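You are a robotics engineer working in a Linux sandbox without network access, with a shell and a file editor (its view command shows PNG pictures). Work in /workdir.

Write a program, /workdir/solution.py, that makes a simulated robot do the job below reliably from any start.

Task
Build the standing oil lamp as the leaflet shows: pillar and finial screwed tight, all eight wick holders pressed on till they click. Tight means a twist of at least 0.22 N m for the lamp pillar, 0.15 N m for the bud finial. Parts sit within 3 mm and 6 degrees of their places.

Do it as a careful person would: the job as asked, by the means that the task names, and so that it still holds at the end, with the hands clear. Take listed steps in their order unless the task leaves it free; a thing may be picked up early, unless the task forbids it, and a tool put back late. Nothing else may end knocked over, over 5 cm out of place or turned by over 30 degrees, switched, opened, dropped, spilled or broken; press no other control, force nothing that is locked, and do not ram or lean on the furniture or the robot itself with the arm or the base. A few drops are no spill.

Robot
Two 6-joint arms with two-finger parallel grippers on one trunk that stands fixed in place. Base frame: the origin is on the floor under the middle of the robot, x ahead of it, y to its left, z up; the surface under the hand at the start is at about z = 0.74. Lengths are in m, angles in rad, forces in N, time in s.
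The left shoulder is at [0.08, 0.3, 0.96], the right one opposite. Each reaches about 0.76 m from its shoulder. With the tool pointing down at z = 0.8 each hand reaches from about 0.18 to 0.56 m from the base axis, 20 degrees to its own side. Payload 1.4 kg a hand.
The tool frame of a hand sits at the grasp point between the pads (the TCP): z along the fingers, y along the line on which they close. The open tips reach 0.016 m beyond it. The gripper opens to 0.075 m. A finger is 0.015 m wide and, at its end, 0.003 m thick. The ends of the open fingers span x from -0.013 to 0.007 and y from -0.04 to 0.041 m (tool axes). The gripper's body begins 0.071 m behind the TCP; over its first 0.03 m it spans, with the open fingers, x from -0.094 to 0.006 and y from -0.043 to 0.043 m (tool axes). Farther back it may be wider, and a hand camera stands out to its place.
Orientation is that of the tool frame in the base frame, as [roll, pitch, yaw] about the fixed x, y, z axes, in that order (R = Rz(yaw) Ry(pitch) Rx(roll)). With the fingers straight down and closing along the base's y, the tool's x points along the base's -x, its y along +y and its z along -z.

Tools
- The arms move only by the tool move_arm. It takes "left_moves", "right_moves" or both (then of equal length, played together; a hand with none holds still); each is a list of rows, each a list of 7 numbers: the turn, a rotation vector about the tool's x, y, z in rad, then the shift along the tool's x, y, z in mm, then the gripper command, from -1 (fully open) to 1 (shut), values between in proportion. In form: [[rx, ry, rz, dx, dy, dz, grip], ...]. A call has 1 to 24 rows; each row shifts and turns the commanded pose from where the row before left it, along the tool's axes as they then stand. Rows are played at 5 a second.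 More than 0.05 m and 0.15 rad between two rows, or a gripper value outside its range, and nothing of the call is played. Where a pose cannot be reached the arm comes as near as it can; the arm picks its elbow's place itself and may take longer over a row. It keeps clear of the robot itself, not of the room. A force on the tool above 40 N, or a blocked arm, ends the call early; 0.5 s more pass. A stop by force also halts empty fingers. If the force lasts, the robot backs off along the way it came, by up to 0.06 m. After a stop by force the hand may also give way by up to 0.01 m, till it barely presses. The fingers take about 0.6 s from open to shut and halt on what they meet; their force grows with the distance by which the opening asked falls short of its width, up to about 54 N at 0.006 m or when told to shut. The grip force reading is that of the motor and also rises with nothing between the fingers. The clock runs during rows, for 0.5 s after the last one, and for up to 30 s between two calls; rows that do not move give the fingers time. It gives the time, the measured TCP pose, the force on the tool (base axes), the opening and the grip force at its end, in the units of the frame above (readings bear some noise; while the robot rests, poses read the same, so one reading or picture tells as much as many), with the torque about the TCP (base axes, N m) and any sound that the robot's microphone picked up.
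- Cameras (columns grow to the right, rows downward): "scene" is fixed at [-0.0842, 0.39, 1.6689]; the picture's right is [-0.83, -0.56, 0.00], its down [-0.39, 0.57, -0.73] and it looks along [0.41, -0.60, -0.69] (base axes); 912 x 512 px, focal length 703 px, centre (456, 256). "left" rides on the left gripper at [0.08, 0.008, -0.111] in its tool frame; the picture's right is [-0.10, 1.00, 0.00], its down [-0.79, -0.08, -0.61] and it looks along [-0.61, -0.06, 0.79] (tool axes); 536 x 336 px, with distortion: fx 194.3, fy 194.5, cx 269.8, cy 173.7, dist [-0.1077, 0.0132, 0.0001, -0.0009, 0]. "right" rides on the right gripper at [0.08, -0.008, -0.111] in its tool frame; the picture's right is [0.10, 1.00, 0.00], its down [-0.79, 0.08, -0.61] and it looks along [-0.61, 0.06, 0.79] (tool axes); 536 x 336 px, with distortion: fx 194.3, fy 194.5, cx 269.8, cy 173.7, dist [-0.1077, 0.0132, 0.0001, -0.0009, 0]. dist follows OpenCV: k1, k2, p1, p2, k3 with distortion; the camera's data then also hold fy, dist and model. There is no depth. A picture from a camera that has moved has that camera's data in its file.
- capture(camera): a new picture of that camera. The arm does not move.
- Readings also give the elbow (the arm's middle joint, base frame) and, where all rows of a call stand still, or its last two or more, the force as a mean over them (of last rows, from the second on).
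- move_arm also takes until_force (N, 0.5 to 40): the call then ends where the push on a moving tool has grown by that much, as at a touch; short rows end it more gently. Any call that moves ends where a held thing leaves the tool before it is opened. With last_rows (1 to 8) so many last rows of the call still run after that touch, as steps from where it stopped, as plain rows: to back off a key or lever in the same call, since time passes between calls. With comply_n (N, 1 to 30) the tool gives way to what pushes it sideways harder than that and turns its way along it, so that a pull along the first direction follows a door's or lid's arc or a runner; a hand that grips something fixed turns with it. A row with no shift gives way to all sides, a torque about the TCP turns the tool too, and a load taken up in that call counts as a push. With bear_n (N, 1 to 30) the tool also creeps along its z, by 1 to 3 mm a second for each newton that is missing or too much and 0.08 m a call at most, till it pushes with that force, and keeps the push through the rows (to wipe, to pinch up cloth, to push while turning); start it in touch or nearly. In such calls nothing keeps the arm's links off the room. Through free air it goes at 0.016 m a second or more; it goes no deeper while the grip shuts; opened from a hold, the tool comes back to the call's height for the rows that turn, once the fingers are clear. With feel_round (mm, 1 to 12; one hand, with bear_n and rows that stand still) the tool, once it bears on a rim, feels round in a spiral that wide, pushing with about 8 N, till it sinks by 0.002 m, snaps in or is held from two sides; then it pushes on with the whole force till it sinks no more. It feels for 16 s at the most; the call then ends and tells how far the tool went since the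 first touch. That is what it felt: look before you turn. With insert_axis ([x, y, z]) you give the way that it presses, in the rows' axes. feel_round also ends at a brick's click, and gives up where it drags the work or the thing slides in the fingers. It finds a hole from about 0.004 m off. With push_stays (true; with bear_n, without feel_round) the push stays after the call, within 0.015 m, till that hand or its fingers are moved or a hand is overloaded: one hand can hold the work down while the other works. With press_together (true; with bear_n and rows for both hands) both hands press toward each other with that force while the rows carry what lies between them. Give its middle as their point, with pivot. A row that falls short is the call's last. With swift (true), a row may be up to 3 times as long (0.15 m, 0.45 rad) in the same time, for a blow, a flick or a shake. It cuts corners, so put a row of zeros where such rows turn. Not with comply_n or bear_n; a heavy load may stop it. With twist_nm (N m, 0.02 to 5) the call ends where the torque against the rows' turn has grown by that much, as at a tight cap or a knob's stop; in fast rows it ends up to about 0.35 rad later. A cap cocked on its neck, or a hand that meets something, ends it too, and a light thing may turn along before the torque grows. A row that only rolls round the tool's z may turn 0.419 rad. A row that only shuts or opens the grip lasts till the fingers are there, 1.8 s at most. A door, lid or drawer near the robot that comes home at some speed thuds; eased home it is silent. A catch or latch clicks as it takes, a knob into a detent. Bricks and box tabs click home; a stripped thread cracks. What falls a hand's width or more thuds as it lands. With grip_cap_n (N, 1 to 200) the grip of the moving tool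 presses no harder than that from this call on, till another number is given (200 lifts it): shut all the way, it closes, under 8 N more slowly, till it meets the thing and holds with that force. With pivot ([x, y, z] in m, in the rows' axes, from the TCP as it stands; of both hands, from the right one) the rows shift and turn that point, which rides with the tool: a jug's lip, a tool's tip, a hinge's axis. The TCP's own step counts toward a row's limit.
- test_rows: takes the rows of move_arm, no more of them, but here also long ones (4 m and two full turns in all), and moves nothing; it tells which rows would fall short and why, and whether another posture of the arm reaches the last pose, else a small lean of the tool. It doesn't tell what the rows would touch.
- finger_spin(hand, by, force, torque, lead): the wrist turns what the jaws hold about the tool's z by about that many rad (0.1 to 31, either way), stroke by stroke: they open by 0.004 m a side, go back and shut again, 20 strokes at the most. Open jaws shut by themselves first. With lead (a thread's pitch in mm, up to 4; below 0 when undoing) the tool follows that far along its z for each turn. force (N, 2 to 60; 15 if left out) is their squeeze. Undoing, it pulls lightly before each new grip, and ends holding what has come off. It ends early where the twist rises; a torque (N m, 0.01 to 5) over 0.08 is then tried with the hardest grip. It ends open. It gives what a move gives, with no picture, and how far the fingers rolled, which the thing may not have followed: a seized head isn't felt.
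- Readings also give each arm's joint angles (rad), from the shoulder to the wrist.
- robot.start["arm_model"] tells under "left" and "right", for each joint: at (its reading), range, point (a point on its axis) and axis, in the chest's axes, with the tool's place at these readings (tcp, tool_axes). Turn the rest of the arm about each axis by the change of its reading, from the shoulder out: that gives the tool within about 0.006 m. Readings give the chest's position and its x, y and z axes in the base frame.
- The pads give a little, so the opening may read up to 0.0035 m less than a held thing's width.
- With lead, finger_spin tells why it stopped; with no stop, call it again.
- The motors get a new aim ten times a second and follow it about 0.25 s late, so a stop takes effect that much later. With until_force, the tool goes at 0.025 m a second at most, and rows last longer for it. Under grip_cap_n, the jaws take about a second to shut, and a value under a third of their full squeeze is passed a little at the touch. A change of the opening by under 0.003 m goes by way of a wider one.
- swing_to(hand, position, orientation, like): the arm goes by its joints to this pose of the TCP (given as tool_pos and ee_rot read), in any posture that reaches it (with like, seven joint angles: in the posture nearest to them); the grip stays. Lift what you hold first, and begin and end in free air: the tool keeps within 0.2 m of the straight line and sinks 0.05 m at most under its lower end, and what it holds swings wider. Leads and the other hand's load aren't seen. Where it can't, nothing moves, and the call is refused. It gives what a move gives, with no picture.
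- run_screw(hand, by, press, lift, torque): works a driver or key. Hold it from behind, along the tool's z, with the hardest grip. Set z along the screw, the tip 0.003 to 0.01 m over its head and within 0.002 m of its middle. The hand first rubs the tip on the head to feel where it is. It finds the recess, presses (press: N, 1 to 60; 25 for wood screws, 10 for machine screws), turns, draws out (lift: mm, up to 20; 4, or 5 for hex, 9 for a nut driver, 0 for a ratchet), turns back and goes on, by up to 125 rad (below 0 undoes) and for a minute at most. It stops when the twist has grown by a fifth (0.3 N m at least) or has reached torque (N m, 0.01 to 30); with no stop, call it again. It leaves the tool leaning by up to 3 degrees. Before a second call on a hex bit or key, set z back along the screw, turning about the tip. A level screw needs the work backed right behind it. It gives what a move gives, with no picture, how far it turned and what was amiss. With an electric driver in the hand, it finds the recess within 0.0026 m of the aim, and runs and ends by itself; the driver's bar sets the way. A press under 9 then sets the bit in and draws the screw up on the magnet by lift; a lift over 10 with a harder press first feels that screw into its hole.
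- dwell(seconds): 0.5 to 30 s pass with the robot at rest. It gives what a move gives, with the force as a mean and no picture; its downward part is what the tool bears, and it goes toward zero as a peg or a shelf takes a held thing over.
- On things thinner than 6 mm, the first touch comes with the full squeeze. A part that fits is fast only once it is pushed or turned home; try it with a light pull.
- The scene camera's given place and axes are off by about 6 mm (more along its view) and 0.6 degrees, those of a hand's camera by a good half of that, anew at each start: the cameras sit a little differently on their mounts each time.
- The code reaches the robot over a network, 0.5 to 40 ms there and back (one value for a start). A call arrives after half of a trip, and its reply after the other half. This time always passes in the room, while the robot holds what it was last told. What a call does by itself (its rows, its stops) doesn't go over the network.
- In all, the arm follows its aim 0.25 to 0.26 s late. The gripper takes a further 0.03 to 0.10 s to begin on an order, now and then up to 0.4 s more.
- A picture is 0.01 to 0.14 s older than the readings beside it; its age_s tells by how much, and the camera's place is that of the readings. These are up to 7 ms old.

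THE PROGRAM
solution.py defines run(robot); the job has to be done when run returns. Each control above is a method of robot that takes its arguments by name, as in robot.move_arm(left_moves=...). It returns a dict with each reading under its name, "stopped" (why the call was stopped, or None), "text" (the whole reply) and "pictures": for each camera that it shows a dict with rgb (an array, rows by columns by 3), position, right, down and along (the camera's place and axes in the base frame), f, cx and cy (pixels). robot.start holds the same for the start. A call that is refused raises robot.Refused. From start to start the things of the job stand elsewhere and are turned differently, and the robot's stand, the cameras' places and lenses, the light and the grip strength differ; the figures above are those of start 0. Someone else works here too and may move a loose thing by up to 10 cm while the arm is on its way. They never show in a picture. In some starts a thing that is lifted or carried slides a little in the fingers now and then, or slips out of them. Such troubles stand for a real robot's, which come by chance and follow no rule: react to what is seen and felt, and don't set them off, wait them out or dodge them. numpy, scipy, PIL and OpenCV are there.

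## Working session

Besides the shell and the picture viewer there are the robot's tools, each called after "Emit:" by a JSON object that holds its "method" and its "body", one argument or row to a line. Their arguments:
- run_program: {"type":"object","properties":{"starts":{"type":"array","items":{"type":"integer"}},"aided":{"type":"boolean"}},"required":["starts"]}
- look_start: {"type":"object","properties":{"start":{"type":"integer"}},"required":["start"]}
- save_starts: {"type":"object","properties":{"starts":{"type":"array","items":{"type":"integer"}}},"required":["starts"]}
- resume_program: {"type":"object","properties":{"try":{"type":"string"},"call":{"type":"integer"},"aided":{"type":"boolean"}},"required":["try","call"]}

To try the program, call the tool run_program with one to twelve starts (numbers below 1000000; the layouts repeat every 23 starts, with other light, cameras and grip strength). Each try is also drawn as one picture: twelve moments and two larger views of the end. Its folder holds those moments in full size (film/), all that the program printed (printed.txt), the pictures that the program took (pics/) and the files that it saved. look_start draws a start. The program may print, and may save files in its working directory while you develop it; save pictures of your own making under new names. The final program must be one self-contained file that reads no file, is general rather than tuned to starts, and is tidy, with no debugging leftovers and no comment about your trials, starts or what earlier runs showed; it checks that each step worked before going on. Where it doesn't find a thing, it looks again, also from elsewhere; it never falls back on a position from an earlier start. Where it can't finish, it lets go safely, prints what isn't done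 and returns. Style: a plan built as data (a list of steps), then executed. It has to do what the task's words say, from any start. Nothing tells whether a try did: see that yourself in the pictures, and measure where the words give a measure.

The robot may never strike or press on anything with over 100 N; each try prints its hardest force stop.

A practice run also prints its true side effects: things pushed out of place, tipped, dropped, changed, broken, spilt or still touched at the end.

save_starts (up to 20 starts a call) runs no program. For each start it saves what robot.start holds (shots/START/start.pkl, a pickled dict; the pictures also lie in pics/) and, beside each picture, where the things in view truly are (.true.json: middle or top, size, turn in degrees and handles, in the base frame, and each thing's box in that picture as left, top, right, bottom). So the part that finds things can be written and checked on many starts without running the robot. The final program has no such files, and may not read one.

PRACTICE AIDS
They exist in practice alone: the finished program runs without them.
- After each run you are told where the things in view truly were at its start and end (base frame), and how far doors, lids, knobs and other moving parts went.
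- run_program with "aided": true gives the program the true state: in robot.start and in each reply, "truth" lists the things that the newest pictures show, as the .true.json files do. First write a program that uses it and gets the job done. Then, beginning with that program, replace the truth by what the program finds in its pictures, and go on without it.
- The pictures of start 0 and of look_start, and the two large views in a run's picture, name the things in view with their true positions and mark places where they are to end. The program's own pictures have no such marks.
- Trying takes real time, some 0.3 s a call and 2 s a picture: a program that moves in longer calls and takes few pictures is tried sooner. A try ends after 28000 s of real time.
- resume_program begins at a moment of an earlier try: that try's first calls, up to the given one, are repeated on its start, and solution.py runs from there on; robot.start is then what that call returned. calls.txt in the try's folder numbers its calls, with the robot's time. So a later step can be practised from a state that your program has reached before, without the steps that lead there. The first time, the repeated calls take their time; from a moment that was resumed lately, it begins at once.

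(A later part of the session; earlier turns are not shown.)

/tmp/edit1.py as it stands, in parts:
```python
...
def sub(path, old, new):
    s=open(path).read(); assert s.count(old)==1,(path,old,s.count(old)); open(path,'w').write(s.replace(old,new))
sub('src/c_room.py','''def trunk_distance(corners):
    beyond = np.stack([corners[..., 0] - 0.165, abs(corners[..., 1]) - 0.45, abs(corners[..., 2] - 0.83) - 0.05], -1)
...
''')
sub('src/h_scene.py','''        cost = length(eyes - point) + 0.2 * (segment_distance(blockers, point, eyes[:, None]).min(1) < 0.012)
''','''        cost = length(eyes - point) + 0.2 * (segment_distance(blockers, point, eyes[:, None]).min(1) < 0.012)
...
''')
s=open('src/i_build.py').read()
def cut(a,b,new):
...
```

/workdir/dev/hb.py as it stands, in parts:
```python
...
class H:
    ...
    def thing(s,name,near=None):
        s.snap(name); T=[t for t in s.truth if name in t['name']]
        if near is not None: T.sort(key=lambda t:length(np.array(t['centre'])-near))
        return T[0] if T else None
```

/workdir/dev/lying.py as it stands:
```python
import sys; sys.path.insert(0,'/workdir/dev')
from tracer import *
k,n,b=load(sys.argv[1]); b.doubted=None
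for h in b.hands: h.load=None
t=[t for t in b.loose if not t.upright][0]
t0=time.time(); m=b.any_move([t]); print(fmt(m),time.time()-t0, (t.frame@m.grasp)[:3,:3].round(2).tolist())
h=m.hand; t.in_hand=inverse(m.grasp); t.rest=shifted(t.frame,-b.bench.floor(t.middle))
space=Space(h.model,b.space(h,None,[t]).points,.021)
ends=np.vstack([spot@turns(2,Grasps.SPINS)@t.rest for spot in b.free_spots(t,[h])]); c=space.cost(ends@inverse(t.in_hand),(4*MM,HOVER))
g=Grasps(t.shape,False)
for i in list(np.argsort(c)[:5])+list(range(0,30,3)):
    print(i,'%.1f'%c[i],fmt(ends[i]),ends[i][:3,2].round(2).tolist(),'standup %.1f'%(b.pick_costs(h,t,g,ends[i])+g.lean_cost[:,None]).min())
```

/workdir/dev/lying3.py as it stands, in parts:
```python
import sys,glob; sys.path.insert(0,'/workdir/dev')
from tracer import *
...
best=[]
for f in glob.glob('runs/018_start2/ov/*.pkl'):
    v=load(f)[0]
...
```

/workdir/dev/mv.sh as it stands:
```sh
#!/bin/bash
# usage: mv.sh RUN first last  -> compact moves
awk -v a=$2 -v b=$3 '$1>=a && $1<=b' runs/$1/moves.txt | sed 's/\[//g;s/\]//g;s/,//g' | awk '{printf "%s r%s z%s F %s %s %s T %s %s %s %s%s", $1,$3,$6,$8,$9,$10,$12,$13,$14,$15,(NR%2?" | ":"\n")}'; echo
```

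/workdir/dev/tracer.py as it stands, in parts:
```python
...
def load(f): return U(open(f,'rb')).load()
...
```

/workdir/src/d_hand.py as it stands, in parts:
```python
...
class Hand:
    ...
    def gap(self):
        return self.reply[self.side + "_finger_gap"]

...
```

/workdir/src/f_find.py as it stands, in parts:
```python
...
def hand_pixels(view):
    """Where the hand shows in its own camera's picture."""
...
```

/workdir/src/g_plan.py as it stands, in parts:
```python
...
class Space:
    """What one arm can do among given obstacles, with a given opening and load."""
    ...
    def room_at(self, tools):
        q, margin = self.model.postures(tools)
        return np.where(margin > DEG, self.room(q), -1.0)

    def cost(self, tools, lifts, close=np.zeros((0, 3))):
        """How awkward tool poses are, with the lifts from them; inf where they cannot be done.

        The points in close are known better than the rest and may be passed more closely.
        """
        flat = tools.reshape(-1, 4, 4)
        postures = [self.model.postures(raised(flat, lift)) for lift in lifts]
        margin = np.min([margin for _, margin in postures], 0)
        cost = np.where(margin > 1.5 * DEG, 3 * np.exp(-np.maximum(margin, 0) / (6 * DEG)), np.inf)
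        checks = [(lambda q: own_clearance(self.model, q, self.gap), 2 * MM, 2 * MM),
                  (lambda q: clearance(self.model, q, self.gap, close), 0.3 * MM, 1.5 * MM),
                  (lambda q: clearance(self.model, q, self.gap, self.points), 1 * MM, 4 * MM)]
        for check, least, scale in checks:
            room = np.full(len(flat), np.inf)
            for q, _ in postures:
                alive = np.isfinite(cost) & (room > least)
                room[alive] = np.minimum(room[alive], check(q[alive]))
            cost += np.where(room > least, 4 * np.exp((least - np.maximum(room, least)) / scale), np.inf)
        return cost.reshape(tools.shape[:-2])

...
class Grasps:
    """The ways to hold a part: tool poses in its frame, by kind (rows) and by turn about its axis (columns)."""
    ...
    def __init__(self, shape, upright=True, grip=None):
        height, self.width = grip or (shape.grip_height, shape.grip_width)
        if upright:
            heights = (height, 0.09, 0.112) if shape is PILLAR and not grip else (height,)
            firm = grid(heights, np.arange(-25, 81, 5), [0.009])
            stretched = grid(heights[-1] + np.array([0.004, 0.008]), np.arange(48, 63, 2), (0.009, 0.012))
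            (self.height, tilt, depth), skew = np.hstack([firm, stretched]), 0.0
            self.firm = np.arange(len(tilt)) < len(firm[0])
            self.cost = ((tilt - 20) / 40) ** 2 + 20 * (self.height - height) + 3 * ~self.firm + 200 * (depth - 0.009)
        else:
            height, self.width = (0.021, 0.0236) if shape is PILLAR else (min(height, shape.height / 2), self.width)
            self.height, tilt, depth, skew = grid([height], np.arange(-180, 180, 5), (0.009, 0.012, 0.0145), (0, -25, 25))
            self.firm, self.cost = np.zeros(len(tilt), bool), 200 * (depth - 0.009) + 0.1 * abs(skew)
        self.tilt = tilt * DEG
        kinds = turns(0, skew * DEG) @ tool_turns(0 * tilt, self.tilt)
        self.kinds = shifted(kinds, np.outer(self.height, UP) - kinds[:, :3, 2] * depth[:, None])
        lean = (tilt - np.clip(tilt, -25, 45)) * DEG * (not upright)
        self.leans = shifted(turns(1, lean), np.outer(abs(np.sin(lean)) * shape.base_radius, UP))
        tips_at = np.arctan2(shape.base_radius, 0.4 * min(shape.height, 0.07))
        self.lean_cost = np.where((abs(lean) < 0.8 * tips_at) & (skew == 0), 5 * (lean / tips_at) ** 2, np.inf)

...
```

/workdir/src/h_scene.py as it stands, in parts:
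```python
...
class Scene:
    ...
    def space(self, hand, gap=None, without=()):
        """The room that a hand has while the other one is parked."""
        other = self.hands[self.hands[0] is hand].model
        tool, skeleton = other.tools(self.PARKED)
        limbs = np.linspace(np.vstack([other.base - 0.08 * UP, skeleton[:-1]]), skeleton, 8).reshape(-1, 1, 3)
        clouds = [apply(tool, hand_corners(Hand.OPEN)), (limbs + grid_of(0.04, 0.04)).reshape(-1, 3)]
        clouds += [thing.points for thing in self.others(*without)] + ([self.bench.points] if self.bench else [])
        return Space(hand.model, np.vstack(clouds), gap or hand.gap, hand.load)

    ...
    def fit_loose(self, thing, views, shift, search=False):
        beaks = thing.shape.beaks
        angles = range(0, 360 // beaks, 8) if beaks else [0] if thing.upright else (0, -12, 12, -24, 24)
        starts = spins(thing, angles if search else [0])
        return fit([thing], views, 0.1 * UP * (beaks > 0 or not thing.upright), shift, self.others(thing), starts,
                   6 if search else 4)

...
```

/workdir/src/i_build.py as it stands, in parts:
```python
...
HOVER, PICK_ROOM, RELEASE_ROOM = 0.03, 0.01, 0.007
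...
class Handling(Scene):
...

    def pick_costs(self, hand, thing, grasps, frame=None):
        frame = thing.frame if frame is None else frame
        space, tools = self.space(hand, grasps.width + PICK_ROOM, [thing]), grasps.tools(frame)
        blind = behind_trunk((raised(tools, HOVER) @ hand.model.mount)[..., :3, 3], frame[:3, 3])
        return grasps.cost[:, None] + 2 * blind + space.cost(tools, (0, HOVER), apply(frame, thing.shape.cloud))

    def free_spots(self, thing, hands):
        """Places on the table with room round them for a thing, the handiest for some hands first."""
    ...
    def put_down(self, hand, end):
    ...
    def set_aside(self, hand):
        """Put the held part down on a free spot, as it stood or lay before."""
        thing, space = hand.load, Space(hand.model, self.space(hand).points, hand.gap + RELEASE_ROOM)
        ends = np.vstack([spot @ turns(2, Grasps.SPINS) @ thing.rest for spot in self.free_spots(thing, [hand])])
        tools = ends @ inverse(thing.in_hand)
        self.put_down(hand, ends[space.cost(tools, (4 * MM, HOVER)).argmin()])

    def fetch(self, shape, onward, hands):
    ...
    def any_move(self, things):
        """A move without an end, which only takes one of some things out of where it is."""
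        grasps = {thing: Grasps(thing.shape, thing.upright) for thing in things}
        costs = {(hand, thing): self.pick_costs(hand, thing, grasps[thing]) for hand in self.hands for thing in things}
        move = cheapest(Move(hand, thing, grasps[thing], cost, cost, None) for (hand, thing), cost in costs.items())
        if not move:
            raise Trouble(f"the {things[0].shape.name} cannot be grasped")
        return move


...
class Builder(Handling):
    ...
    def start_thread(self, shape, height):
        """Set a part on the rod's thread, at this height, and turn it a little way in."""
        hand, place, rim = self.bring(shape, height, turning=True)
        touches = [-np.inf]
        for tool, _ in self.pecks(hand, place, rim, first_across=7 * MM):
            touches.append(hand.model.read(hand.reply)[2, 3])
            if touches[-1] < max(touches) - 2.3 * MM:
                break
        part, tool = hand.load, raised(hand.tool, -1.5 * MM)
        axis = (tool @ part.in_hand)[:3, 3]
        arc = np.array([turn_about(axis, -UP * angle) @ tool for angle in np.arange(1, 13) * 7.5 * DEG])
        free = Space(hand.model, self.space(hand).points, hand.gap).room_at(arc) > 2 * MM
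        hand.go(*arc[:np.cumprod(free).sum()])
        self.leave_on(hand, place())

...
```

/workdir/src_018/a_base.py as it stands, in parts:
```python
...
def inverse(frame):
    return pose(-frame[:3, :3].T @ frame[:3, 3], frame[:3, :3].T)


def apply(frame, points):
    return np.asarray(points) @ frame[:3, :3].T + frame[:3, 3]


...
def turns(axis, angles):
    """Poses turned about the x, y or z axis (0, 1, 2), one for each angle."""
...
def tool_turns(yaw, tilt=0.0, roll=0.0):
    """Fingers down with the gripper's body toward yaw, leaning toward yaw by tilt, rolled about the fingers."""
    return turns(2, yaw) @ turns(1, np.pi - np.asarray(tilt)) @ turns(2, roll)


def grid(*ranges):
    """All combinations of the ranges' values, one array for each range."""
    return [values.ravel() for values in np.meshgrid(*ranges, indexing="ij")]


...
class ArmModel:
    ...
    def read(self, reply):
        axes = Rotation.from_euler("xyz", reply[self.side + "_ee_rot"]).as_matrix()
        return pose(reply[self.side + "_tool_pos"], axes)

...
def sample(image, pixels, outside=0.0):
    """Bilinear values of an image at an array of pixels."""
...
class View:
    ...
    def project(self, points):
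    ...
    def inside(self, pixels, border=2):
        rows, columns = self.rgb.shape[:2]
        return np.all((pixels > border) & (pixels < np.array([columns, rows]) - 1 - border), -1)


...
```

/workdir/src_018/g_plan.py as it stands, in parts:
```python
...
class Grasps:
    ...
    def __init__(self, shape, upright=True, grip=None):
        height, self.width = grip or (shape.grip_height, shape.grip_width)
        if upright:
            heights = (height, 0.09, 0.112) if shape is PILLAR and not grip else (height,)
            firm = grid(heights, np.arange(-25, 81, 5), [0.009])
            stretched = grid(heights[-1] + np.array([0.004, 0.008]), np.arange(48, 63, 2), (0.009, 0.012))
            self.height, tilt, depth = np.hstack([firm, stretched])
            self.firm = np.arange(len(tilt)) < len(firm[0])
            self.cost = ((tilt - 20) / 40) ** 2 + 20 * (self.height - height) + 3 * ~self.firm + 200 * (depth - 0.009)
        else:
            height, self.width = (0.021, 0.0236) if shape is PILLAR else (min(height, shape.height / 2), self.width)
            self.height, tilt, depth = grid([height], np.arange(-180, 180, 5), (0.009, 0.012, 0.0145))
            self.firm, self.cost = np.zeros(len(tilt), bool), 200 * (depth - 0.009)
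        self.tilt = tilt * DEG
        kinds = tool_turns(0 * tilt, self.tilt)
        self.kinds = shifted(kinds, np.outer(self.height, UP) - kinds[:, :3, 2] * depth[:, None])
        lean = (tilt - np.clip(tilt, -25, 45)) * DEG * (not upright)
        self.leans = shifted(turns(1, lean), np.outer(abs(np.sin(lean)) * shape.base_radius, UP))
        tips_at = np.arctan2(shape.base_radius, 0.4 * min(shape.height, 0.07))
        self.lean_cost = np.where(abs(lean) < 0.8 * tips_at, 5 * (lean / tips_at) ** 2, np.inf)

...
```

View /workdir/view/t.png

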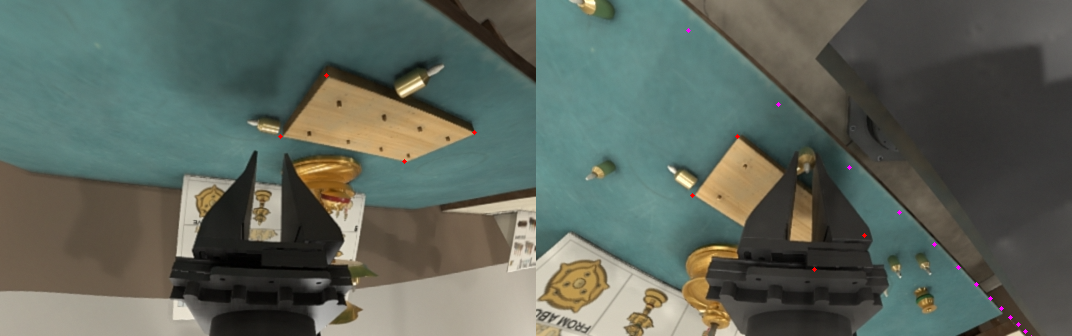

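```bash
cd /workdir; cat > dev/trunk.py <<'EOF'
import sys,glob; sys.path.insert(0,'/workdir/dev')
from tracer import *
fs=glob.glob('runs/018_start2/ov/*.pkl')+glob.glob('runs/018_start19/ov/*.pkl')+glob.glob('runs/018_start15/ov/*.pkl')
X,Z=grid(np.arange(.05,.19,.004),np.arange(.72,.92,.005)); tot=np.zeros(len(X)); cnt=np.zeros(len(X)); n=0
ys=np.arange(-.36,.361,.01); keep=[]
for f in fs:
    v=load(f)[0]
    if v.eye[0]>.26: continue
    rgb=np.float32(v.rgb); dark=np.float32((rgb.max(2)<95)&(np.ptp(rgb,axis=2)<14)); dark[hand_pixels(v)>0]=.5
    P=np.stack([X[:,None]+0*ys,0*X[:,None]+ys,Z[:,None]+0*ys],-1)
    a=v.project(P-(.004,0,0)); b_=v.project(P+(.004,0,0)); ok=v.inside(a,3)&v.inside(b_,3)&(((P-v.eye)@v.camera[:3,2])>.02)
    d=(sample(dark,a)-sample(dark,b_))*ok; tot+=d.sum(1); cnt+=ok.sum(1); n+=1; keep.append((d.sum(1),f))
s=tot/(cnt+50)
for i in np.argsort(-tot)[:6]: print(n,X[i].round(3),Z[i].round(3),tot[i],cnt[i])
i=tot.argmax(); keep.sort(key=lambda k:-k[0][i]); ims=[]
for d,f in [keep[0],keep[4]]:
    v=load(f)[0]; im=np.uint8(v.rgb[...,::-1]).copy(); print(f,v.eye*1e3)
    for y in np.arange(-.45,.451,.05):
        p=v.project(np.array([X[i],y,Z[i]])); cv2.circle(im,tuple(np.int32(p)),2,(255,0,255),-1); cv2.putText(im,'%d'%round(y*100),tuple(np.int32(p)),0,.35,(0,255,255))
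    ims.append(im)
cv2.imwrite('view/t.png',np.hstack(ims))
EOF
OMP_NUM_THREADS=1 python3 dev/trunk.py
```

```text
69 0.158 0.795 529.74609375 1792.0
69 0.162 0.8 520.45947265625 1800.0
69 0.158 0.79 497.080078125 1817.0
69 0.162 0.795 493.1015625 1820.0
69 0.154 0.79 462.7470703125 1785.0
69 0.158 0.785 430.77001953125 1835.0
runs/018_start2/ov/114.pkl [ 228.2 -364.5  869.2]
runs/018_start2/ov/693.pkl [ 146.5 -630.1  918.8]
```

View /workdir/view/t.png

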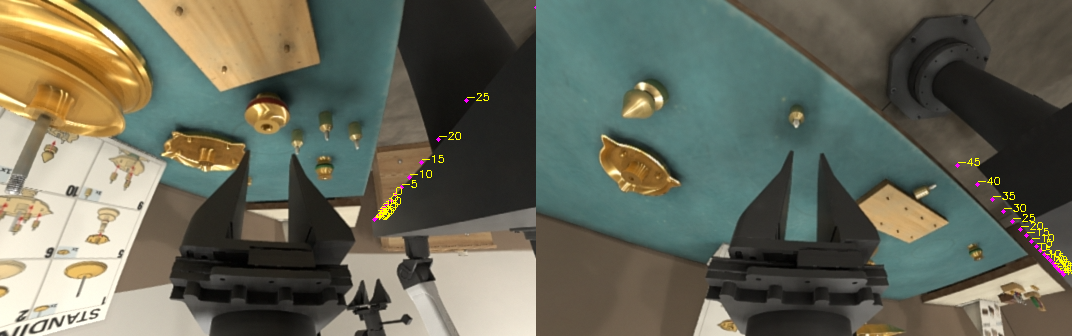

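```bash
cd /workdir; sed -i 's/if v.eye\[0\]>.26: continue/if v.eye[0]>.155 or abs(v.eye[1])>.5: continue/; s/np.arange(.05,.19,.004),np.arange(.72,.92,.005)/np.arange(.14,.17,.004),np.arange(.78,.92,.004)/; s/keep\[4\]/keep[2]/' dev/trunk.py; sed -i "s#^fs=.*#fs=glob.glob('runs/018_start*/ov/*.pkl')#" dev/trunk.py; OMP_NUM_THREADS=1 python3 dev/trunk.py
```

```text
8 0.168 0.872 90.04052734375 116.0
8 0.168 0.868 81.3203125 121.0
8 0.164 0.876 78.4267578125 100.0
8 0.164 0.88 73.087890625 97.0
8 0.16 0.884 71.54296875 82.0
8 0.168 0.864 60.6318359375 130.0
runs/018_start19/ov/187.pkl [147.3 207.9 911.6]
runs/018_start19/ov/303.pkl [148.  207.9 911.5]
```

View /workdir/view/t.png

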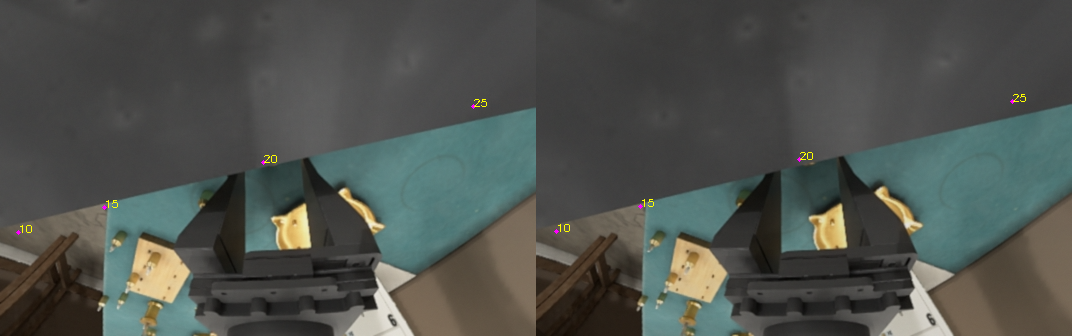

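```bash
cd /workdir; cat > /tmp/edit3.py <<'EOF'
exec(open('/tmp/edit1.py').read().split("sub('src/c_room.py'")[0])
sub('src/g_plan.py','''            (self.height, tilt, depth), skew = np.hstack([firm, stretched]), 0.0
''','''            self.height, tilt, depth = np.hstack([firm, stretched])
''')
sub('src/g_plan.py','''            self.height, tilt, depth, skew = grid([height], np.arange(-180, 180, 5), (0.009, 0.012, 0.0145), (0, -25, 25))
            self.firm, self.cost = np.zeros(len(tilt), bool), 200 * (depth - 0.009) + 0.1 * abs(skew)
        self.tilt = tilt * DEG
        kinds = turns(0, skew * DEG) @ tool_turns(0 * tilt, self.tilt)
''','''            self.height, tilt, depth = grid([height], np.arange(-180, 180, 5), (0.009, 0.012, 0.0145))
            self.firm, self.cost = np.zeros(len(tilt), bool), 200 * (depth - 0.009)
        kinds = tool_turns(0 * tilt, tilt * DEG)
''')
sub('src/g_plan.py','''np.where((abs(lean) < 0.8 * tips_at) & (skew == 0), 5''','''np.where(abs(lean) < 0.8 * tips_at, 5''')
sub('src/h_scene.py','''        angles = range(0, 360 // beaks, 8) if beaks else [0] if thing.upright else (0, -12, 12, -24, 24)
''','''        angles = range(0, 360 // beaks, 8) if beaks else [0] if thing.upright else (0, -10, 10)
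''')
sub('src/g_plan.py','''    def cost(self, tools, lifts, close=np.zeros((0, 3))):''','''    def cost(self, tools, lifts, close=np.zeros((0, 3)), least=MM):''')
sub('src/g_plan.py','''        The points in close are known better than the rest and may be passed more closely.
''','''        The hand keeps at least least from the obstacles. The points in close are known better and need less room.
''')
sub('src/g_plan.py','''self.points), 1 * MM, 4 * MM)]''','''self.points), least, 4 * MM)]''')
sub('src/g_plan.py','''        for check, least, scale in checks:
            room = np.full(len(flat), np.inf)
            for q, _ in postures:
                alive = np.isfinite(cost) & (room > least)
                room[alive] = np.minimum(room[alive], check(q[alive]))
            cost += np.where(room > least, 4 * np.exp((least - np.maximum(room, least)) / scale), np.inf)
''','''        for check, needed, scale in checks:
            room = np.full(len(flat), np.inf)
            for q, _ in postures:
                alive = np.isfinite(cost) & (room > needed)
                room[alive] = np.minimum(room[alive], check(q[alive]))
            cost += np.where(room > needed, 4 * np.exp(np.minimum(needed - room, 0) / scale), np.inf)
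''')
sub('src/i_build.py','''    def pick_costs(self, hand, thing, grasps, frame=None):''','''    def pick_costs(self, hand, thing, grasps, frame=None, least=MM):''')
sub('src/i_build.py','''apply(frame, thing.shape.cloud))

    def free''','''apply(frame, thing.shape.cloud), least)

    def free''')
sub('src/i_build.py','''        """A move without an end, which only takes one of some things out of where it is."""''','''        """A move without an end, which only takes one of some things out of a tight spot, brushing it if need be."""''')
sub('src/i_build.py','''        costs = {(hand, thing): self.pick_costs(hand, thing, grasps[thing]) for hand in self.hands for thing in things}
''','''        costs = {(hand, thing): self.pick_costs(hand, thing, grasps[thing], least=-4 * MM)
                 for hand in self.hands for thing in things}
''')
EOF
python3 /tmp/edit3.py; grep -n "\.tilt" src/*.py; OMP_NUM_THREADS=1 python3 dev/lying.py runs/018_start2/fail.pkl
```

```text
Move(R wick h@[ 230.2 -383.   746.8]/160 c9.0 tilt105) 0.19447636604309082 [[-0.91, 0.34, -0.24], [0.33, 0.94, 0.09], [0.26, 0.0, -0.97]]
261 0.1 T[ 272.  -530.2  746.8]/t90 [0.62, 0.79, 0.0] standup inf
178 0.1 T[329.4 -69.  746.8]/t90 [-0.72, 0.69, 0.0] standup 5.3
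244 0.1 T[ 291.5 -513.9  746.8]/t90 [-0.88, -0.47, 0.0] standup 5.3
50 0.1 T[ 270.  -588.4  746.8]/t90 [0.77, 0.64, 0.0] standup 5.3
149 0.1 T[291.  -26.9 746.8]/t90 [-0.85, 0.53, 0.0] standup inf
0 0.2 T[ 352.2 -524.4  746.8]/t90 [-0.94, 0.34, 0.0] standup 6.3
3 0.2 T[ 352.5 -516.4  746.8]/t90 [-0.96, -0.28, 0.0] standup 5.6
6 2.6 T[ 348.  -509.8  746.8]/t90 [-0.62, -0.79, 0.0] standup 5.3
9 6.2 T[ 340.5 -507.   746.8]/t90 [-0.03, -1.0, 0.0] standup 5.5
12 inf T[ 332.7 -509.2  746.8]/t90 [0.56, -0.83, 0.0] standup 6.4
15 inf T[ 327.8 -515.6  746.8]/t90 [0.94, -0.34, 0.0] standup 6.4
18 1.0 T[ 327.5 -523.6  746.8]/t90 [0.96, 0.28, 0.0] standup 5.8
21 0.1 T[ 332.  -530.2  746.8]/t90 [0.62, 0.79, 0.0] standup inf
24 0.2 T[ 339.5 -533.   746.8]/t90 [0.03, 1.0, 0.0] standup inf
27 0.2 T[ 347.3 -530.8  746.8]/t90 [-0.56, 0.83, 0.0] standup 7.0
```

```bash
cd /workdir; cat > /tmp/edit4.py <<'EOF'
exec(open('/tmp/edit1.py').read().split("sub('src/c_room.py'")[0])
sub('src/h_scene.py','''        """The room that a hand has while the other one is parked."""''','''        """The room that a hand has while the other one is parked: as it is, or empty and open by a gap."""''')
sub('src/h_scene.py','''        return Space(hand.model, np.vstack(clouds), gap or hand.gap, hand.load)''','''        return Space(hand.model, np.vstack(clouds), gap or hand.gap, None if gap else hand.load)''')
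sub('src/i_build.py','Space(hand.model, self.space(hand).points, hand.gap).room_at(arc)','self.space(hand, hand.gap).room_at(arc)')
sub('src/i_build.py','''        """Put the held part down on a free spot, as it stood or lay before."""
        thing, space = hand.load, Space(hand.model, self.space(hand).points, hand.gap + RELEASE_ROOM)
        ends = np.vstack([spot @ turns(2, Grasps.SPINS) @ thing.rest for spot in self.free_spots(thing, [hand])])
        tools = ends @ inverse(thing.in_hand)
        self.put_down(hand, ends[space.cost(tools, (4 * MM, HOVER)).argmin()])
''','''        """Put the held part down on a free spot, as it stood or lay before, so that it is easy to take up again."""
        thing = hand.load
        grasps = Grasps(thing.shape, thing.rest[2, 2] > 0.9)
        ends = np.vstack([spot @ turns(2, Grasps.SPINS) @ thing.rest for spot in self.free_spots(thing, [hand])])
        costs = self.space(hand, hand.gap + RELEASE_ROOM).cost(ends @ inverse(thing.in_hand), (4 * MM, HOVER))
        self.put_down(hand, min(ends[np.argsort(costs)[:8]], key=lambda end: np.min(
            self.pick_costs(hand, thing, grasps, end) + grasps.lean_cost[:, None])))
''')
EOF
python3 /tmp/edit4.py; cat > solution.py <<'EOF'
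import sys
sys.path.insert(0,'/workdir/dev')
import tracer
def run(robot):
    tracer.run(robot,attempts=1,last=3)
EOF
cd src && OMP_NUM_THREADS=1 python3 -c "import i_build"
```

```text
(no output)
```

Emit:
{"method": "run_program", "body": {
  "starts": [7,1],
  "aided": true
}}

```text
start 7: the program ran to its end; ended at 255 s after 180 calls; force stops 0; side effects: none; picture: runs/021_start7/film.png
truly, at the start (base frame, m): oil lamp foot middle [0.52, 0.166, 0.797], turned -45.0 degrees; drip plate middle [0.62, 0.073, 0.752], turned 130.0 degrees; pot-shaped knop middle [0.191, 0.19, 0.755], turned 71.0 degrees; ribbed ring middle [0.288, 0.317, 0.749], turned -55.0 degrees; five-beaked oil dish middle [0.406, 0.279, 0.752], turned -47.0 degrees; lamp baluster middle [0.29, 0.212, 0.756], turned 148.0 degrees; three-beaked oil dish middle [0.689, -0.136, 0.751], turned -63.0 degrees; lamp pillar middle [0.786, 0.05, 0.804], turned 16.0 degrees; bud finial middle [0.533, -0.017, 0.764], turned -80.0 degrees; wick holder middle [0.34, 0.131, 0.755], turned 13.0 degrees; wick holder middle [0.496, 0.064, 0.755], turned -68.0 degrees; wick holder middle [0.341, 0.066, 0.755], turned -49.0 degrees; wick holder middle [0.476, -0.1, 0.755], turned -26.0 degrees; wick holder middle [0.574, -0.049, 0.755], turned -27.0 degrees; wick holder middle [0.325, 0.383, 0.755], turned 137.0 degrees; wick holder middle [0.345, 0.198, 0.755], turned 142.0 degrees
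truly, at the end (base frame, m): oil lamp foot middle [0.52, 0.166, 0.797], turned -45.0 degrees; drip plate middle [0.52, 0.166, 0.784], turned 154.0 degrees; pot-shaped knop middle [0.14, 0.259, 0.755], turned 70.0 degrees; ribbed ring middle [0.288, 0.317, 0.749], turned -55.0 degrees; five-beaked oil dish middle [0.406, 0.279, 0.752], turned -47.0 degrees; lamp baluster middle [0.29, 0.212, 0.756], turned 148.0 degrees; three-beaked oil dish middle [0.689, -0.136, 0.751], turned -63.0 degrees; lamp pillar middle [0.786, 0.05, 0.804], turned 16.0 degrees; bud finial middle [0.533, -0.017, 0.764], turned -80.0 degrees; wick holder middle [0.34, 0.131, 0.755], turned 13.0 degrees; wick holder middle [0.496, 0.064, 0.755], turned -68.0 degrees; wick holder middle [0.341, 0.066, 0.755], turned -49.0 degrees; wick holder middle [0.476, -0.1, 0.755], turned -26.0 degrees; wick holder middle [0.574, -0.049, 0.755], turned -27.0 degrees; wick holder middle [0.325, 0.383, 0.755], turned 137.0 degrees; wick holder middle [0.345, 0.198, 0.755], turned 142.0 degrees
2 slide the knop on TROUBLE the fingers did not close on the part call 180

start 1: the program ran to its end; ended at 356 s after 284 calls; force stops 0; side effects: none; picture: runs/021_start1/film.png
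truly, at the start (base frame, m): oil lamp foot middle [0.574, -0.04, 0.797], turned -39.0 degrees; drip plate middle [0.71, -0.125, 0.752], turned 50.0 degrees; pot-shaped knop middle [0.354, -0.059, 0.755], turned -49.0 degrees; ribbed ring middle [0.433, -0.206, 0.749], turned -14.0 degrees; five-beaked oil dish middle [0.463, 0.097, 0.752], turned -37.0 degrees; lamp baluster middle [0.283, -0.003, 0.756], turned 0.0 degrees; three-beaked oil dish middle [0.773, -0.299, 0.751], turned -25.0 degrees; lamp pillar middle [0.681, -0.37, 0.804], turned -48.0 degrees; bud finial middle [0.61, -0.337, 0.764], turned -63.0 degrees; wick holder middle [0.359, 0.033, 0.755], turned 37.0 degrees; wick holder middle [0.66, -0.256, 0.755], turned -120.0 degrees; wick holder middle [0.578, -0.229, 0.755], turned -87.0 degrees; wick holder middle [0.443, -0.1, 0.767], turned 79.0 degrees; wick holder middle [0.552, -0.201, 0.767], turned -130.0 degrees; wick holder middle [0.376, -0.12, 0.755], turned 126.0 degrees; wick holder middle [0.31, 0.128, 0.755], turned 78.0 degrees
truly, at the end (base frame, m): oil lamp foot middle [0.574, -0.04, 0.797], turned -39.0 degrees; drip plate middle [0.573, -0.04, 0.784], turned 45.0 degrees; pot-shaped knop middle [0.573, -0.04, 0.811], turned -121.0 degrees; ribbed ring middle [0.433, -0.206, 0.749], turned -14.0 degrees; five-beaked oil dish middle [0.463, 0.097, 0.752], turned -37.0 degrees; lamp baluster middle [0.283, -0.003, 0.756], turned 0.0 degrees; three-beaked oil dish middle [0.773, -0.299, 0.751], turned -25.0 degrees; lamp pillar middle [0.681, -0.37, 0.804], turned -48.0 degrees; bud finial middle [0.61, -0.337, 0.764], turned -63.0 degrees; wick holder middle [0.359, 0.033, 0.755], turned 37.0 degrees; wick holder middle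 [0.66, -0.256, 0.755], turned -120.0 degrees; wick holder middle [0.578, -0.229, 0.755], turned -87.0 degrees; wick holder middle [0.443, -0.1, 0.767], turned 79.0 degrees; wick holder middle [0.552, -0.201, 0.767], turned -130.0 degrees; wick holder middle [0.376, -0.12, 0.755], turned 126.0 degrees; wick holder middle [0.31, 0.128, 0.755], turned 78.0 degrees
done 284 calls 384 s
```

```bash
cd /workdir; awk '/===== 1/,0' runs/021_start7/log.txt | grep -v "look(" | cut -c1-190 | tail -62
```

```text
  53  126   travel(. T[598.9 112.9 835. ]/t45) -> None miss [-0.5 -1.4 -0.4  5.4 -3.6 10.1]
  54  127   fit drip p@[615.7  92.3 739.4]/-0 1 [v52 v54] share 0.91 d [ 1.2 -1.7 -0.6] r [-0. -0. -0.]
  54  128  next_move([drip p@[615.7  92.3 739.4]/-0] . [R L]) -> [Move(L drip p@[615.7  92.3 739.4]/-0 c2.3 tilt25) True] 
  54  128  pick(Move(L drip p@[615.7  92.3 739.4]/-0 c2.3 tilt25))
  57  132    settle(T[608.6  93.8 808.7]/t25 0.002) -> None miss [ 0.1  0.2  0.1 -0.6  0.3 -0.1]
  58  133   travel(. T[612.   93.1 793. ]/t25) -> None miss [ 0.1  0.1  0.1  1.3 -1.  -1.5]
  59  134   fit drip p@[616.4  92.2 740.2]/0 1 [v59] share 0.48 d [ 0.7 -0.   0.8] r [-0. -0.  0.]
  64  137   settle(T[612.7  93.  787.8]/t25 0.0015) -> None miss [ 0.2 -0.   0.1 -1.1  0.4 -0.9]
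  71  142   lower(T[612.7  93.  763.8]/t25 0) -> -0.003312 miss [-0.5 -0.8  0.1  3.9 -1.2  3.3] F[5.9, -2.5, 0.3] 
  75  145   settle(T[612.7  93.  763.8]/t25 0.001) -> None miss [-0.1 -0.3  0.   0.8  0.3 -0.1]
  76  146   shut() -> None gap 24.5
  78  148   fit drip p@[616.1  93.  771.7]/0 1 [v78] share 0.50 d [0.3 0.1 0.4] r [ 0. -0. -0.]
  78  148   fit drip p@[616.3  93.1 771.8]/0 1 [v78] share 0.54 d [0.1 0.1 0.1] r [-0.1 -0.4  0. ]
  78  148 carry(L T[512.8 182.1 868. ]/t0)
  79  151  travel(. T[508.3 181.  900.6]/t25) -> None miss [-0.3 -3.1  0.6 10.1 -2.  11. ]
  80  152  fit drip p@[501.6 183.4 865.3]/23 1 [v80] share 0.48 d [ 0.1 -0.1  0.1] r [-0. -0. -0.]
  80  152  fit drip p@[501.7 183.3 865.4]/23 1 [v80] share 0.49 d [ 0. -0.  0.] r [ 0.  -0.2 -0. ]
  85  157   settle(T[508.2 181.1 900.5]/t25 0.002) -> None miss [-0.1 -0.1  0.1 -0.5 -0.8  0.1]
  86  158  travel(. T[508.2 181.1 892.5]/t25) -> None miss [-0.2 -0.2  0.1  0.7 -0.8 -1.7]
  87  159  fit drip p@[511.9 181.2 870.3]/24 1 [v87] share 0.50 d [0.1 0.  0.1] r [ 0. -0. -0.]
  87  159  fit drip p@[511.9 181.3 870.3]/24 1 [v87] share 0.51 d [0. 0. 0.] r [ 0.1 -0.2 -0. ]
  87  159  fit foot@[512.8 181.9 740. ]/-0 1 [v87] share 0.86 d [-0.  -0.1  0. ] r [-0.  0. -0.]
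  87  159  fit foot@[512.8 181.9 740. ]/-0 1 [v87] share 0.86 d [0. 0. 0.] r [-0.  0. -0.]
  87  159 look_at_lamp(L) -> v87 off [-0. -0. -0.]
  90  162 settle(T[508.1 180.9 888.4]/t25) -> None miss [-0.3 -0.   0.2 -0.1 -0.1 -0.3]
  97  169  press(3.4) -> None z 886.9 F[-2.8, 1.7, 1.9]
  97  169 lower(T[508.1 180.9 796.4]/t25 0.085) -> 0.08119 miss [ -0.2  -0.2   0.4   0.6   0.9 -81.2] F[-2.8, 1.7, 1.9] 
  99  171  fit drip p@[512.4 183.  864.4]/24 1 [v99] share 0.49 d [ 0.  -0.1  0. ] r [ 0.  -0.1 -0. ]
  99  171  fit drip p@[512.4 183.  864.4]/24 1 [v99] share 0.49 d [-0.  -0.1 -0.1] r [ 0.1 -0.3 -0. ]
  99  172  fit foot@[512.6 182.2 740. ]/-0 1 [v99] share 0.86 d [-0.2  0.2  0. ] r [-0.  0. -0.]
  99  172  fit foot@[512.6 182.2 740. ]/-0 1 [v99] share 0.86 d [0. 0. 0.] r [-0.  0.  0.]
  99  172 look_at_lamp(L) -> v99 off [-0. -0. -0.]
 100  173 settle(T[509.4 181.4 888.4]/t25) -> None miss [-0.1  0.1  0.2  0.2 -0.6  0.1]
 107  180  press(2.6) -> None z 886.9 F[-3.7, 0.9, 2.0]
 107  180 lower(T[509.4 181.4 796.4]/t25 0.085) -> 0.08005 miss [ -0.2  -0.4   0.3   1.    1.  -80.1] F[-3.7, 0.9, 2.0] 
 109  182 settle(T[509.9 181.9 888.4]/t25) -> None miss [-0.3 -0.5  0.   0.1 -0.4  0.7]
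 116  189  press(2.7) -> None z 886.7 F[-4.3, 1.7, 1.1]
 116  189 lower(T[509.9 181.9 796.4]/t25 0.085) -> 0.07983 miss [  0.1  -0.4   0.   -0.2  -0.2 -79.8] F[-4.3, 1.7, 1.1] 
 122  194 settle(T[505.4 181.4 888.4]/t25) -> None miss [-0.3 -0.5  0.1  2.2 -0.8  1.1]
 131  203  press(2.4) -> None z 884.9 F[-2.3, 0.8, -4.9]
 154  230  press(2.4) -> None z 805.3 F[-1.8, -1.3, 4.3]
 154  230 lower(T[505.4 181.4 796.4]/t25 0.085) -> -0.001152 miss [ 0.5 -0.6  0.1  2.5 -0.4  1.2] F[-1.8, -1.3, 4.3] 
 154  230 release(L)
 156  233 check_seat(L drip p@[512.6 182.2 772. ]/24)
 158  235   fit foot@[512.8 182.3 740. ]/0 2 [v158] share 0.84 d [ 0.1  0.2 -0. ] r [ 0. -0.  0.]
 158  236  look_at_lamp(L) -> v158 off [-0.1 -0.   0.1]
 158  236  fit drip p@[512.8 182.3 771.8]/24 1 [v158] share 0.79 d [-0.   0.  -0.2] r [ 0. -0.  0.]
 158  236 ===== 2 slide the knop on
 158  236 fetch(knop . [R L])
 158  236  next_move([knop@[184.  195.2 740. ]/0] . [R L]) -> [Move(L knop@[184.  195.2 740. ]/0 c3.5 tilt10) True] 
 158  236  inspect(L knop@[184.  195.2 740. ]/0)
 160  240   travel(. T[229.1 130.4 956.9]/t15) -> None miss [-0.5 -0.  -0.1  1.2 -1.2  2.8]
 162  244   travel(. T[196.3 264.  960.2]/t25) -> None miss [-0.4 -0.5 -0.4  3.3 -3.1  0.3]
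 163  245   fit knop@[184.2 195.  739.9]/0 1 [v161 v163] share 0.88 d [ 0.2 -0.2 -0.1] r [ 0. -0.  0.]
 163  246  next_move([knop@[184.2 195.  739.9]/0] . [R L]) -> [Move(L knop@[184.2 195.  739.9]/0 c3.5 tilt10) True] 
 163  246  pick(Move(L knop@[184.2 195.  739.9]/0 c3.5 tilt10))
 167  253    settle(T[203.1 180.9 815.4]/t10 0.002) -> None miss [ 0.  -0.2  0.3  1.  -1.3 -1.5]
 168  254   travel(. T[185.7 195.4 792.8]/t10) -> None miss [ 0.1 -0.  -0.3  1.1 -2.3 -1.6]
 171  256   settle(T[185.7 195.4 786.8]/t10 0.0015) -> None miss [-0.1 -0.1  0.1 -0.2 -0.2 -0.8]
 178  260   lower(T[185.7 195.4 762.8]/t10 0) -> -0.0001745 miss [-0.1 -0.   0.1 -0.2  0.2  0.2] F[0.1, 0.8, 0.4] 
 179  262   shut() -> None gap 0.0
 180  263 TROUBLE the fingers did not close on the part
```

View /workdir/runs/021_start7/film.png

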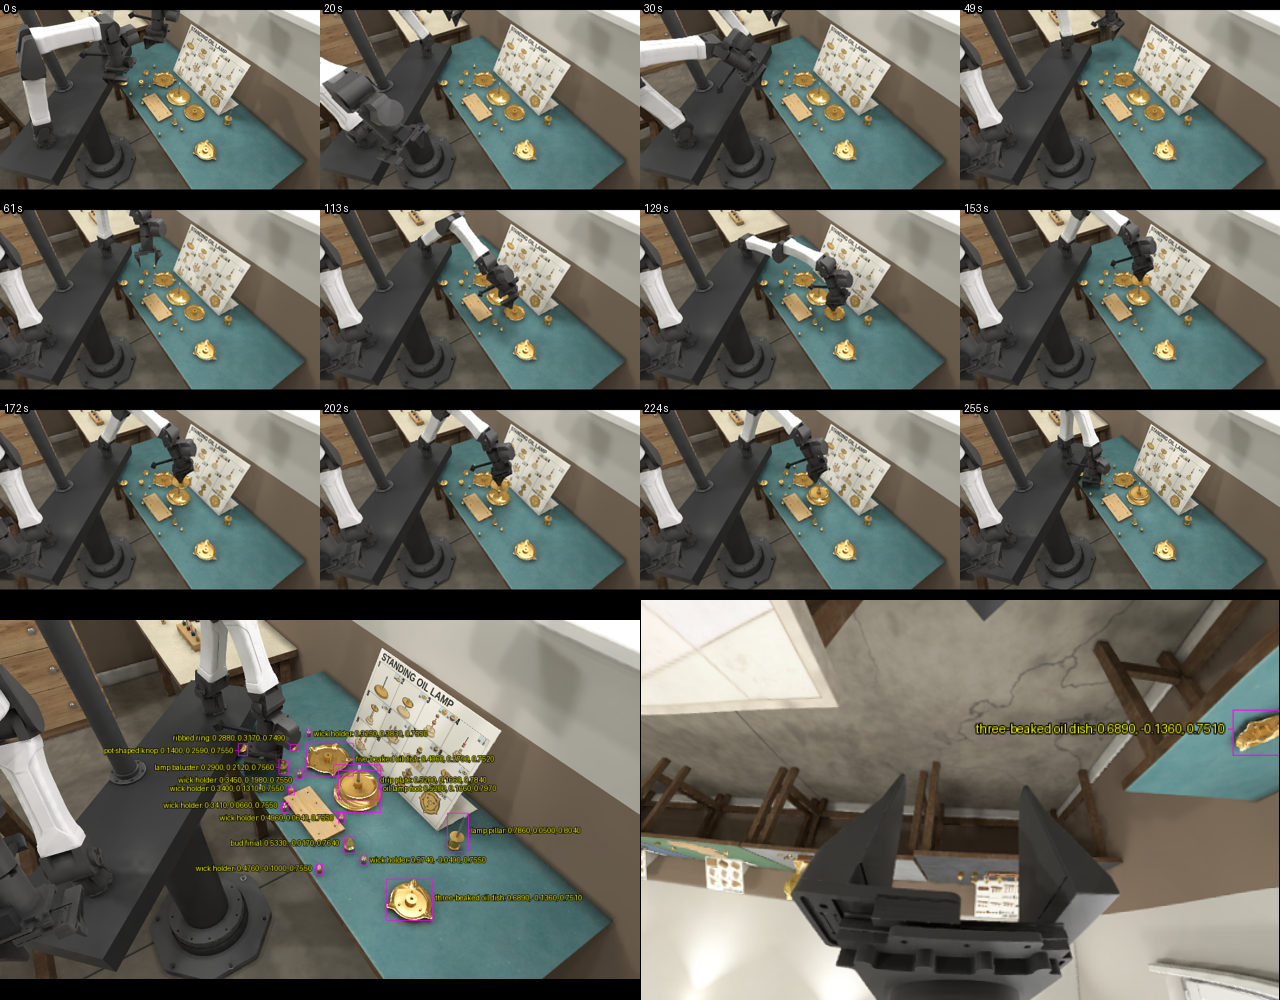

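```bash
cd /workdir; OMP_NUM_THREADS=1 python3 dev/rel.py 021_start7 021_start1; awk '/===== 1/,0' runs/021_start1/log.txt | grep  "lower\|press\|=====\|next_move\|shut\|put_down" | cut -c1-170; dev/mv.sh 021_start7 64 78
```

```text
021 80 drip  err [-18.6   5.3 -14.7] out -17.9 across 7.2 ray 50 tilt true 1 mine 2.8
021 87 drip  err [-3.9 -0.7  0.3] out -3.9 across -0.3 ray 52 tilt true 0 mine 0.2
021 99 drip  err [-4.2 -1.2  1.4] out -4.3 across -0.7 ray 53 tilt true 0 mine 0.3
021 81 drip  err [-1.6 -1.1  0.1] out -1.9 across -0.6 ray 69 tilt true 5 mine 4.4
021 89 drip  err [-1.7 -1.3 -0.5] out -2.0 across -0.7 ray 72 tilt true 0 mine 0.7
021 103 drip  err [-1.4 -1.  -0.2] out -1.7 across -0.6 ray 72 tilt true 0 mine 0.4
021 144 drip  err [-1.  -0.9 -0.3] out -1.3 across -0.6 ray 73 tilt true 1 mine 0.2
021 240 knop err [ 0.8 -0.4 -1.2] out 0.5 across -0.7 ray 52 tilt true 7 mine 3.8
021 247 knop err [-0.4 -0.5 -0.8] out -0.6 across -0.2 ray 55 tilt true 5 mine 1.8
  52  122 ===== 1 slide the drip plate on
  52  122  next_move([drip p@[ 703.2 -106.   740. ]/0] . [R L]) -> [Move(R drip p@[ 703.2 -106.   740. ]/0 c2.9 tilt45) True] 
  56  127  next_move([drip p@[ 703.  -103.6  739.5]/0] . [R L]) -> [Move(R drip p@[ 703.  -103.6  739.5]/0 c3.0 tilt45) True] 
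  71  137   lower(T[ 697.1 -105.9  760.8]/t45 0) -> -0.002135 miss [-0.   0.4  0.1 -1.1  0.4  2.1] F[4.4, 1.5, -0.1] 
  76  142   shut() -> None gap 24.5
 101  168  press(3.5) -> None z 873.5 F[-1.2, -0.3, 6.4]
 101  168 lower(T[557.2 -24.7 794.9]/t44 0.085) -> 0.07682 miss [  0.3  -0.3  -0.3   1.5  -0.4 -76.8] F[-1.2, -0.3, 6.4] 
 116  184  press(2.8) -> None z 875.2 F[-4.7, -1.6, 3.5]
 116  184 lower(T[558.1 -24.4 795. ]/t44 0.085) -> 0.07762 miss [  0.2   0.1  -0.3  -0.    0.4 -77.6] F[-4.7, -1.6, 3.5] 
 129  197  press(2.4) -> None z 874.0 F[0.0, 1.0, 7.2]
 129  197 lower(T[556.  -26.1 795. ]/t44 0.085) -> 0.07646 miss [  0.1   0.1  -0.2   0.3   0.3 -76.5] F[0.0, 1.0, 7.2] 
 142  212  press(2.4) -> None z 875.6 F[-4.9, -2.5, 3.4]
 142  212 lower(T[559.4 -23.5 795. ]/t44 0.085) -> 0.07794 miss [  0.3  -0.7  -0.3  -0.8  -0.8 -77.9] F[-4.9, -2.5, 3.4] 
 159  232  press(2.3) -> None z 875.5 F[0.6, 0.3, 7.5]
 159  232 lower(T[558.1 -23.5 795. ]/t44 0.085) -> 0.07796 miss [  0.1  -0.1  -0.1   0.6  -0.4 -78. ] F[0.6, 0.3, 7.5] 
 173  249  press(2.4) -> None z 875.2 F[0.4, 0.8, 7.5]
 173  249 lower(T[559.9 -24.5 795. ]/t44 0.085) -> 0.07767 miss [ -0.1   0.1  -0.3   0.9  -0.6 -77.7] F[0.4, 0.8, 7.5] 
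 209  296 lower(T[553.4 -25.5 795. ]/t44 0.085) -> -0.002725 miss [-0.3  0.3 -0.2 -0.9 -0.4  2.7] F[-1.7, -0.2, 0.7] 
 213  300 ===== 2 slide the knop on
 213  301  next_move([knop@[346.  -51.3 740. ]/0] . [R L]) -> [Move(R knop@[346.  -51.3 740. ]/0 c1.1 tilt30) True] 
 218  311  next_move([knop@[345.4 -50.4 740.1]/0] . [R L]) -> [Move(R knop@[345.4 -50.4 740.1]/0 c1.1 tilt30) True] 
 235  327   lower(T[346.2 -55.2 761.3]/t30 0) -> -0.0001404 miss [-0.   0.   0.1 -0.8 -0.3  0.1] F[-2.0, -1.5, 1.0] 
 236  328   shut() -> None gap 41.4
 280  380  press(3.3) -> None z 818.8 F[2.5, 1.0, 3.4]
 280  380 lower(T[560.8 -24.9 818.2]/t26 0.061) -> -0.003186 miss [-0.3  0.2  0.2  2.4 -0.5  3.2] F[2.5, 1.0, 3.4] 
64 r2 z800.6 F -5.0 2.8 0.2 T -0.02 -0.07 0.01 g35.0 | 65 r2 z799. F -4.0 1.6 -0.1 T 0.02 -0.01 0.03 g35.0
66 r2 z786.1 F 5.4 -2.5 -1.5 T 0.02 0.01 0.02 g35.0 | 67 r2 z785.1 F -1.3 0.3 -0.7 T -0.03 0.04 0.01 g35.0
68 r2 z775.2 F 5.8 -3.0 -0.1 T -0.03 0.03 -0.04 g35.0 | 69 r2 z783.8 F -5.8 3.3 1.2 T -0.04 -0.06 -0.01 g35.0
70 r2 z774.2 F 5.9 -2.5 -0.7 T 0.01 0.06 -0.05 g35.0 | 71 r2 z772. F 5.9 -2.5 0.3 T 0.0 0.07 0.01 g35.0
72 r2 z781.3 F -6.0 2.7 0.6 T -0.06 0.0 0.01 g35.0 | 73 r2 z773.4 F 5.5 -2.5 -1.8 T 0.08 0.02 -0.01 g35.0
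74 r2 z776.7 F 2.7 -1.9 -0.6 T -0.03 -0.02 0.0 g35.0 | 75 r2 z775.6 F -0.4 -0.1 -2.0 T 0.01 -0.01 0.01 g35.0
76 r3 z776.9 F 5.0 -1.4 0.0 T 0.08 0.03 -0.08 g24.5 | 77 r4 z807.4 F -5.1 3.0 -2.7 T -0.02 -0.01 -0.03 g24.5
```

```bash
cd /workdir; sed -n 64,67p runs/021_start7/calls.txt | cut -c1-400; ls dev; grep -c . runs/019_start7/printed.txt; ls runs/019_start7 runs/020_start0
```

```text
64 129.4 s move_arm
65 130.3 s move_arm
66 131.3 s move_arm
67 132.2 s move_arm
__pycache__
cal.py
crop.py
d1.py
d2.py
errors0.pkl
errors8.pkl
feas.py
fit1.py
fr1.py
fr2.py
fr3.py
hb.py
held.py
kin.py
lay.py
lying.py
lying2.py
lying3.py
map0.pkl
mem.py
mkviews.py
mv.sh
objs.pkl
ovs.py
pins.py
plot.py
pose_baluster.pkl
pose_drip.pkl
pose_finial.pkl
pose_five.pkl
pose_foot.pkl
pose_holder.pkl
pose_knop.pkl
pose_pillar.pkl
pose_ring.pkl
pose_three.pkl
prof.py
prof2.py
prof3.py
prof4.py
rb.py
rel.py
rel2.py
sfm.py
show.py
t1.py
t10.py
t11.py
t12.py
t13.py
t14.py
t15.py
t2.py
t3.py
t4.py
t5.py
t6.py
t7.py
t8.py
t9.py
tab.py
tour.py
tracer.py
trunk.py
views0.pkl
views8.pkl
wrapper.py
xp.py
0
runs/019_start7:
calls.txt
film
film.png
fr.pkl
pics
printed.txt
solution.py

runs/020_start0:
calls.txt
film
film.png
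fr.pkl
pics
printed.txt
solution.py
```

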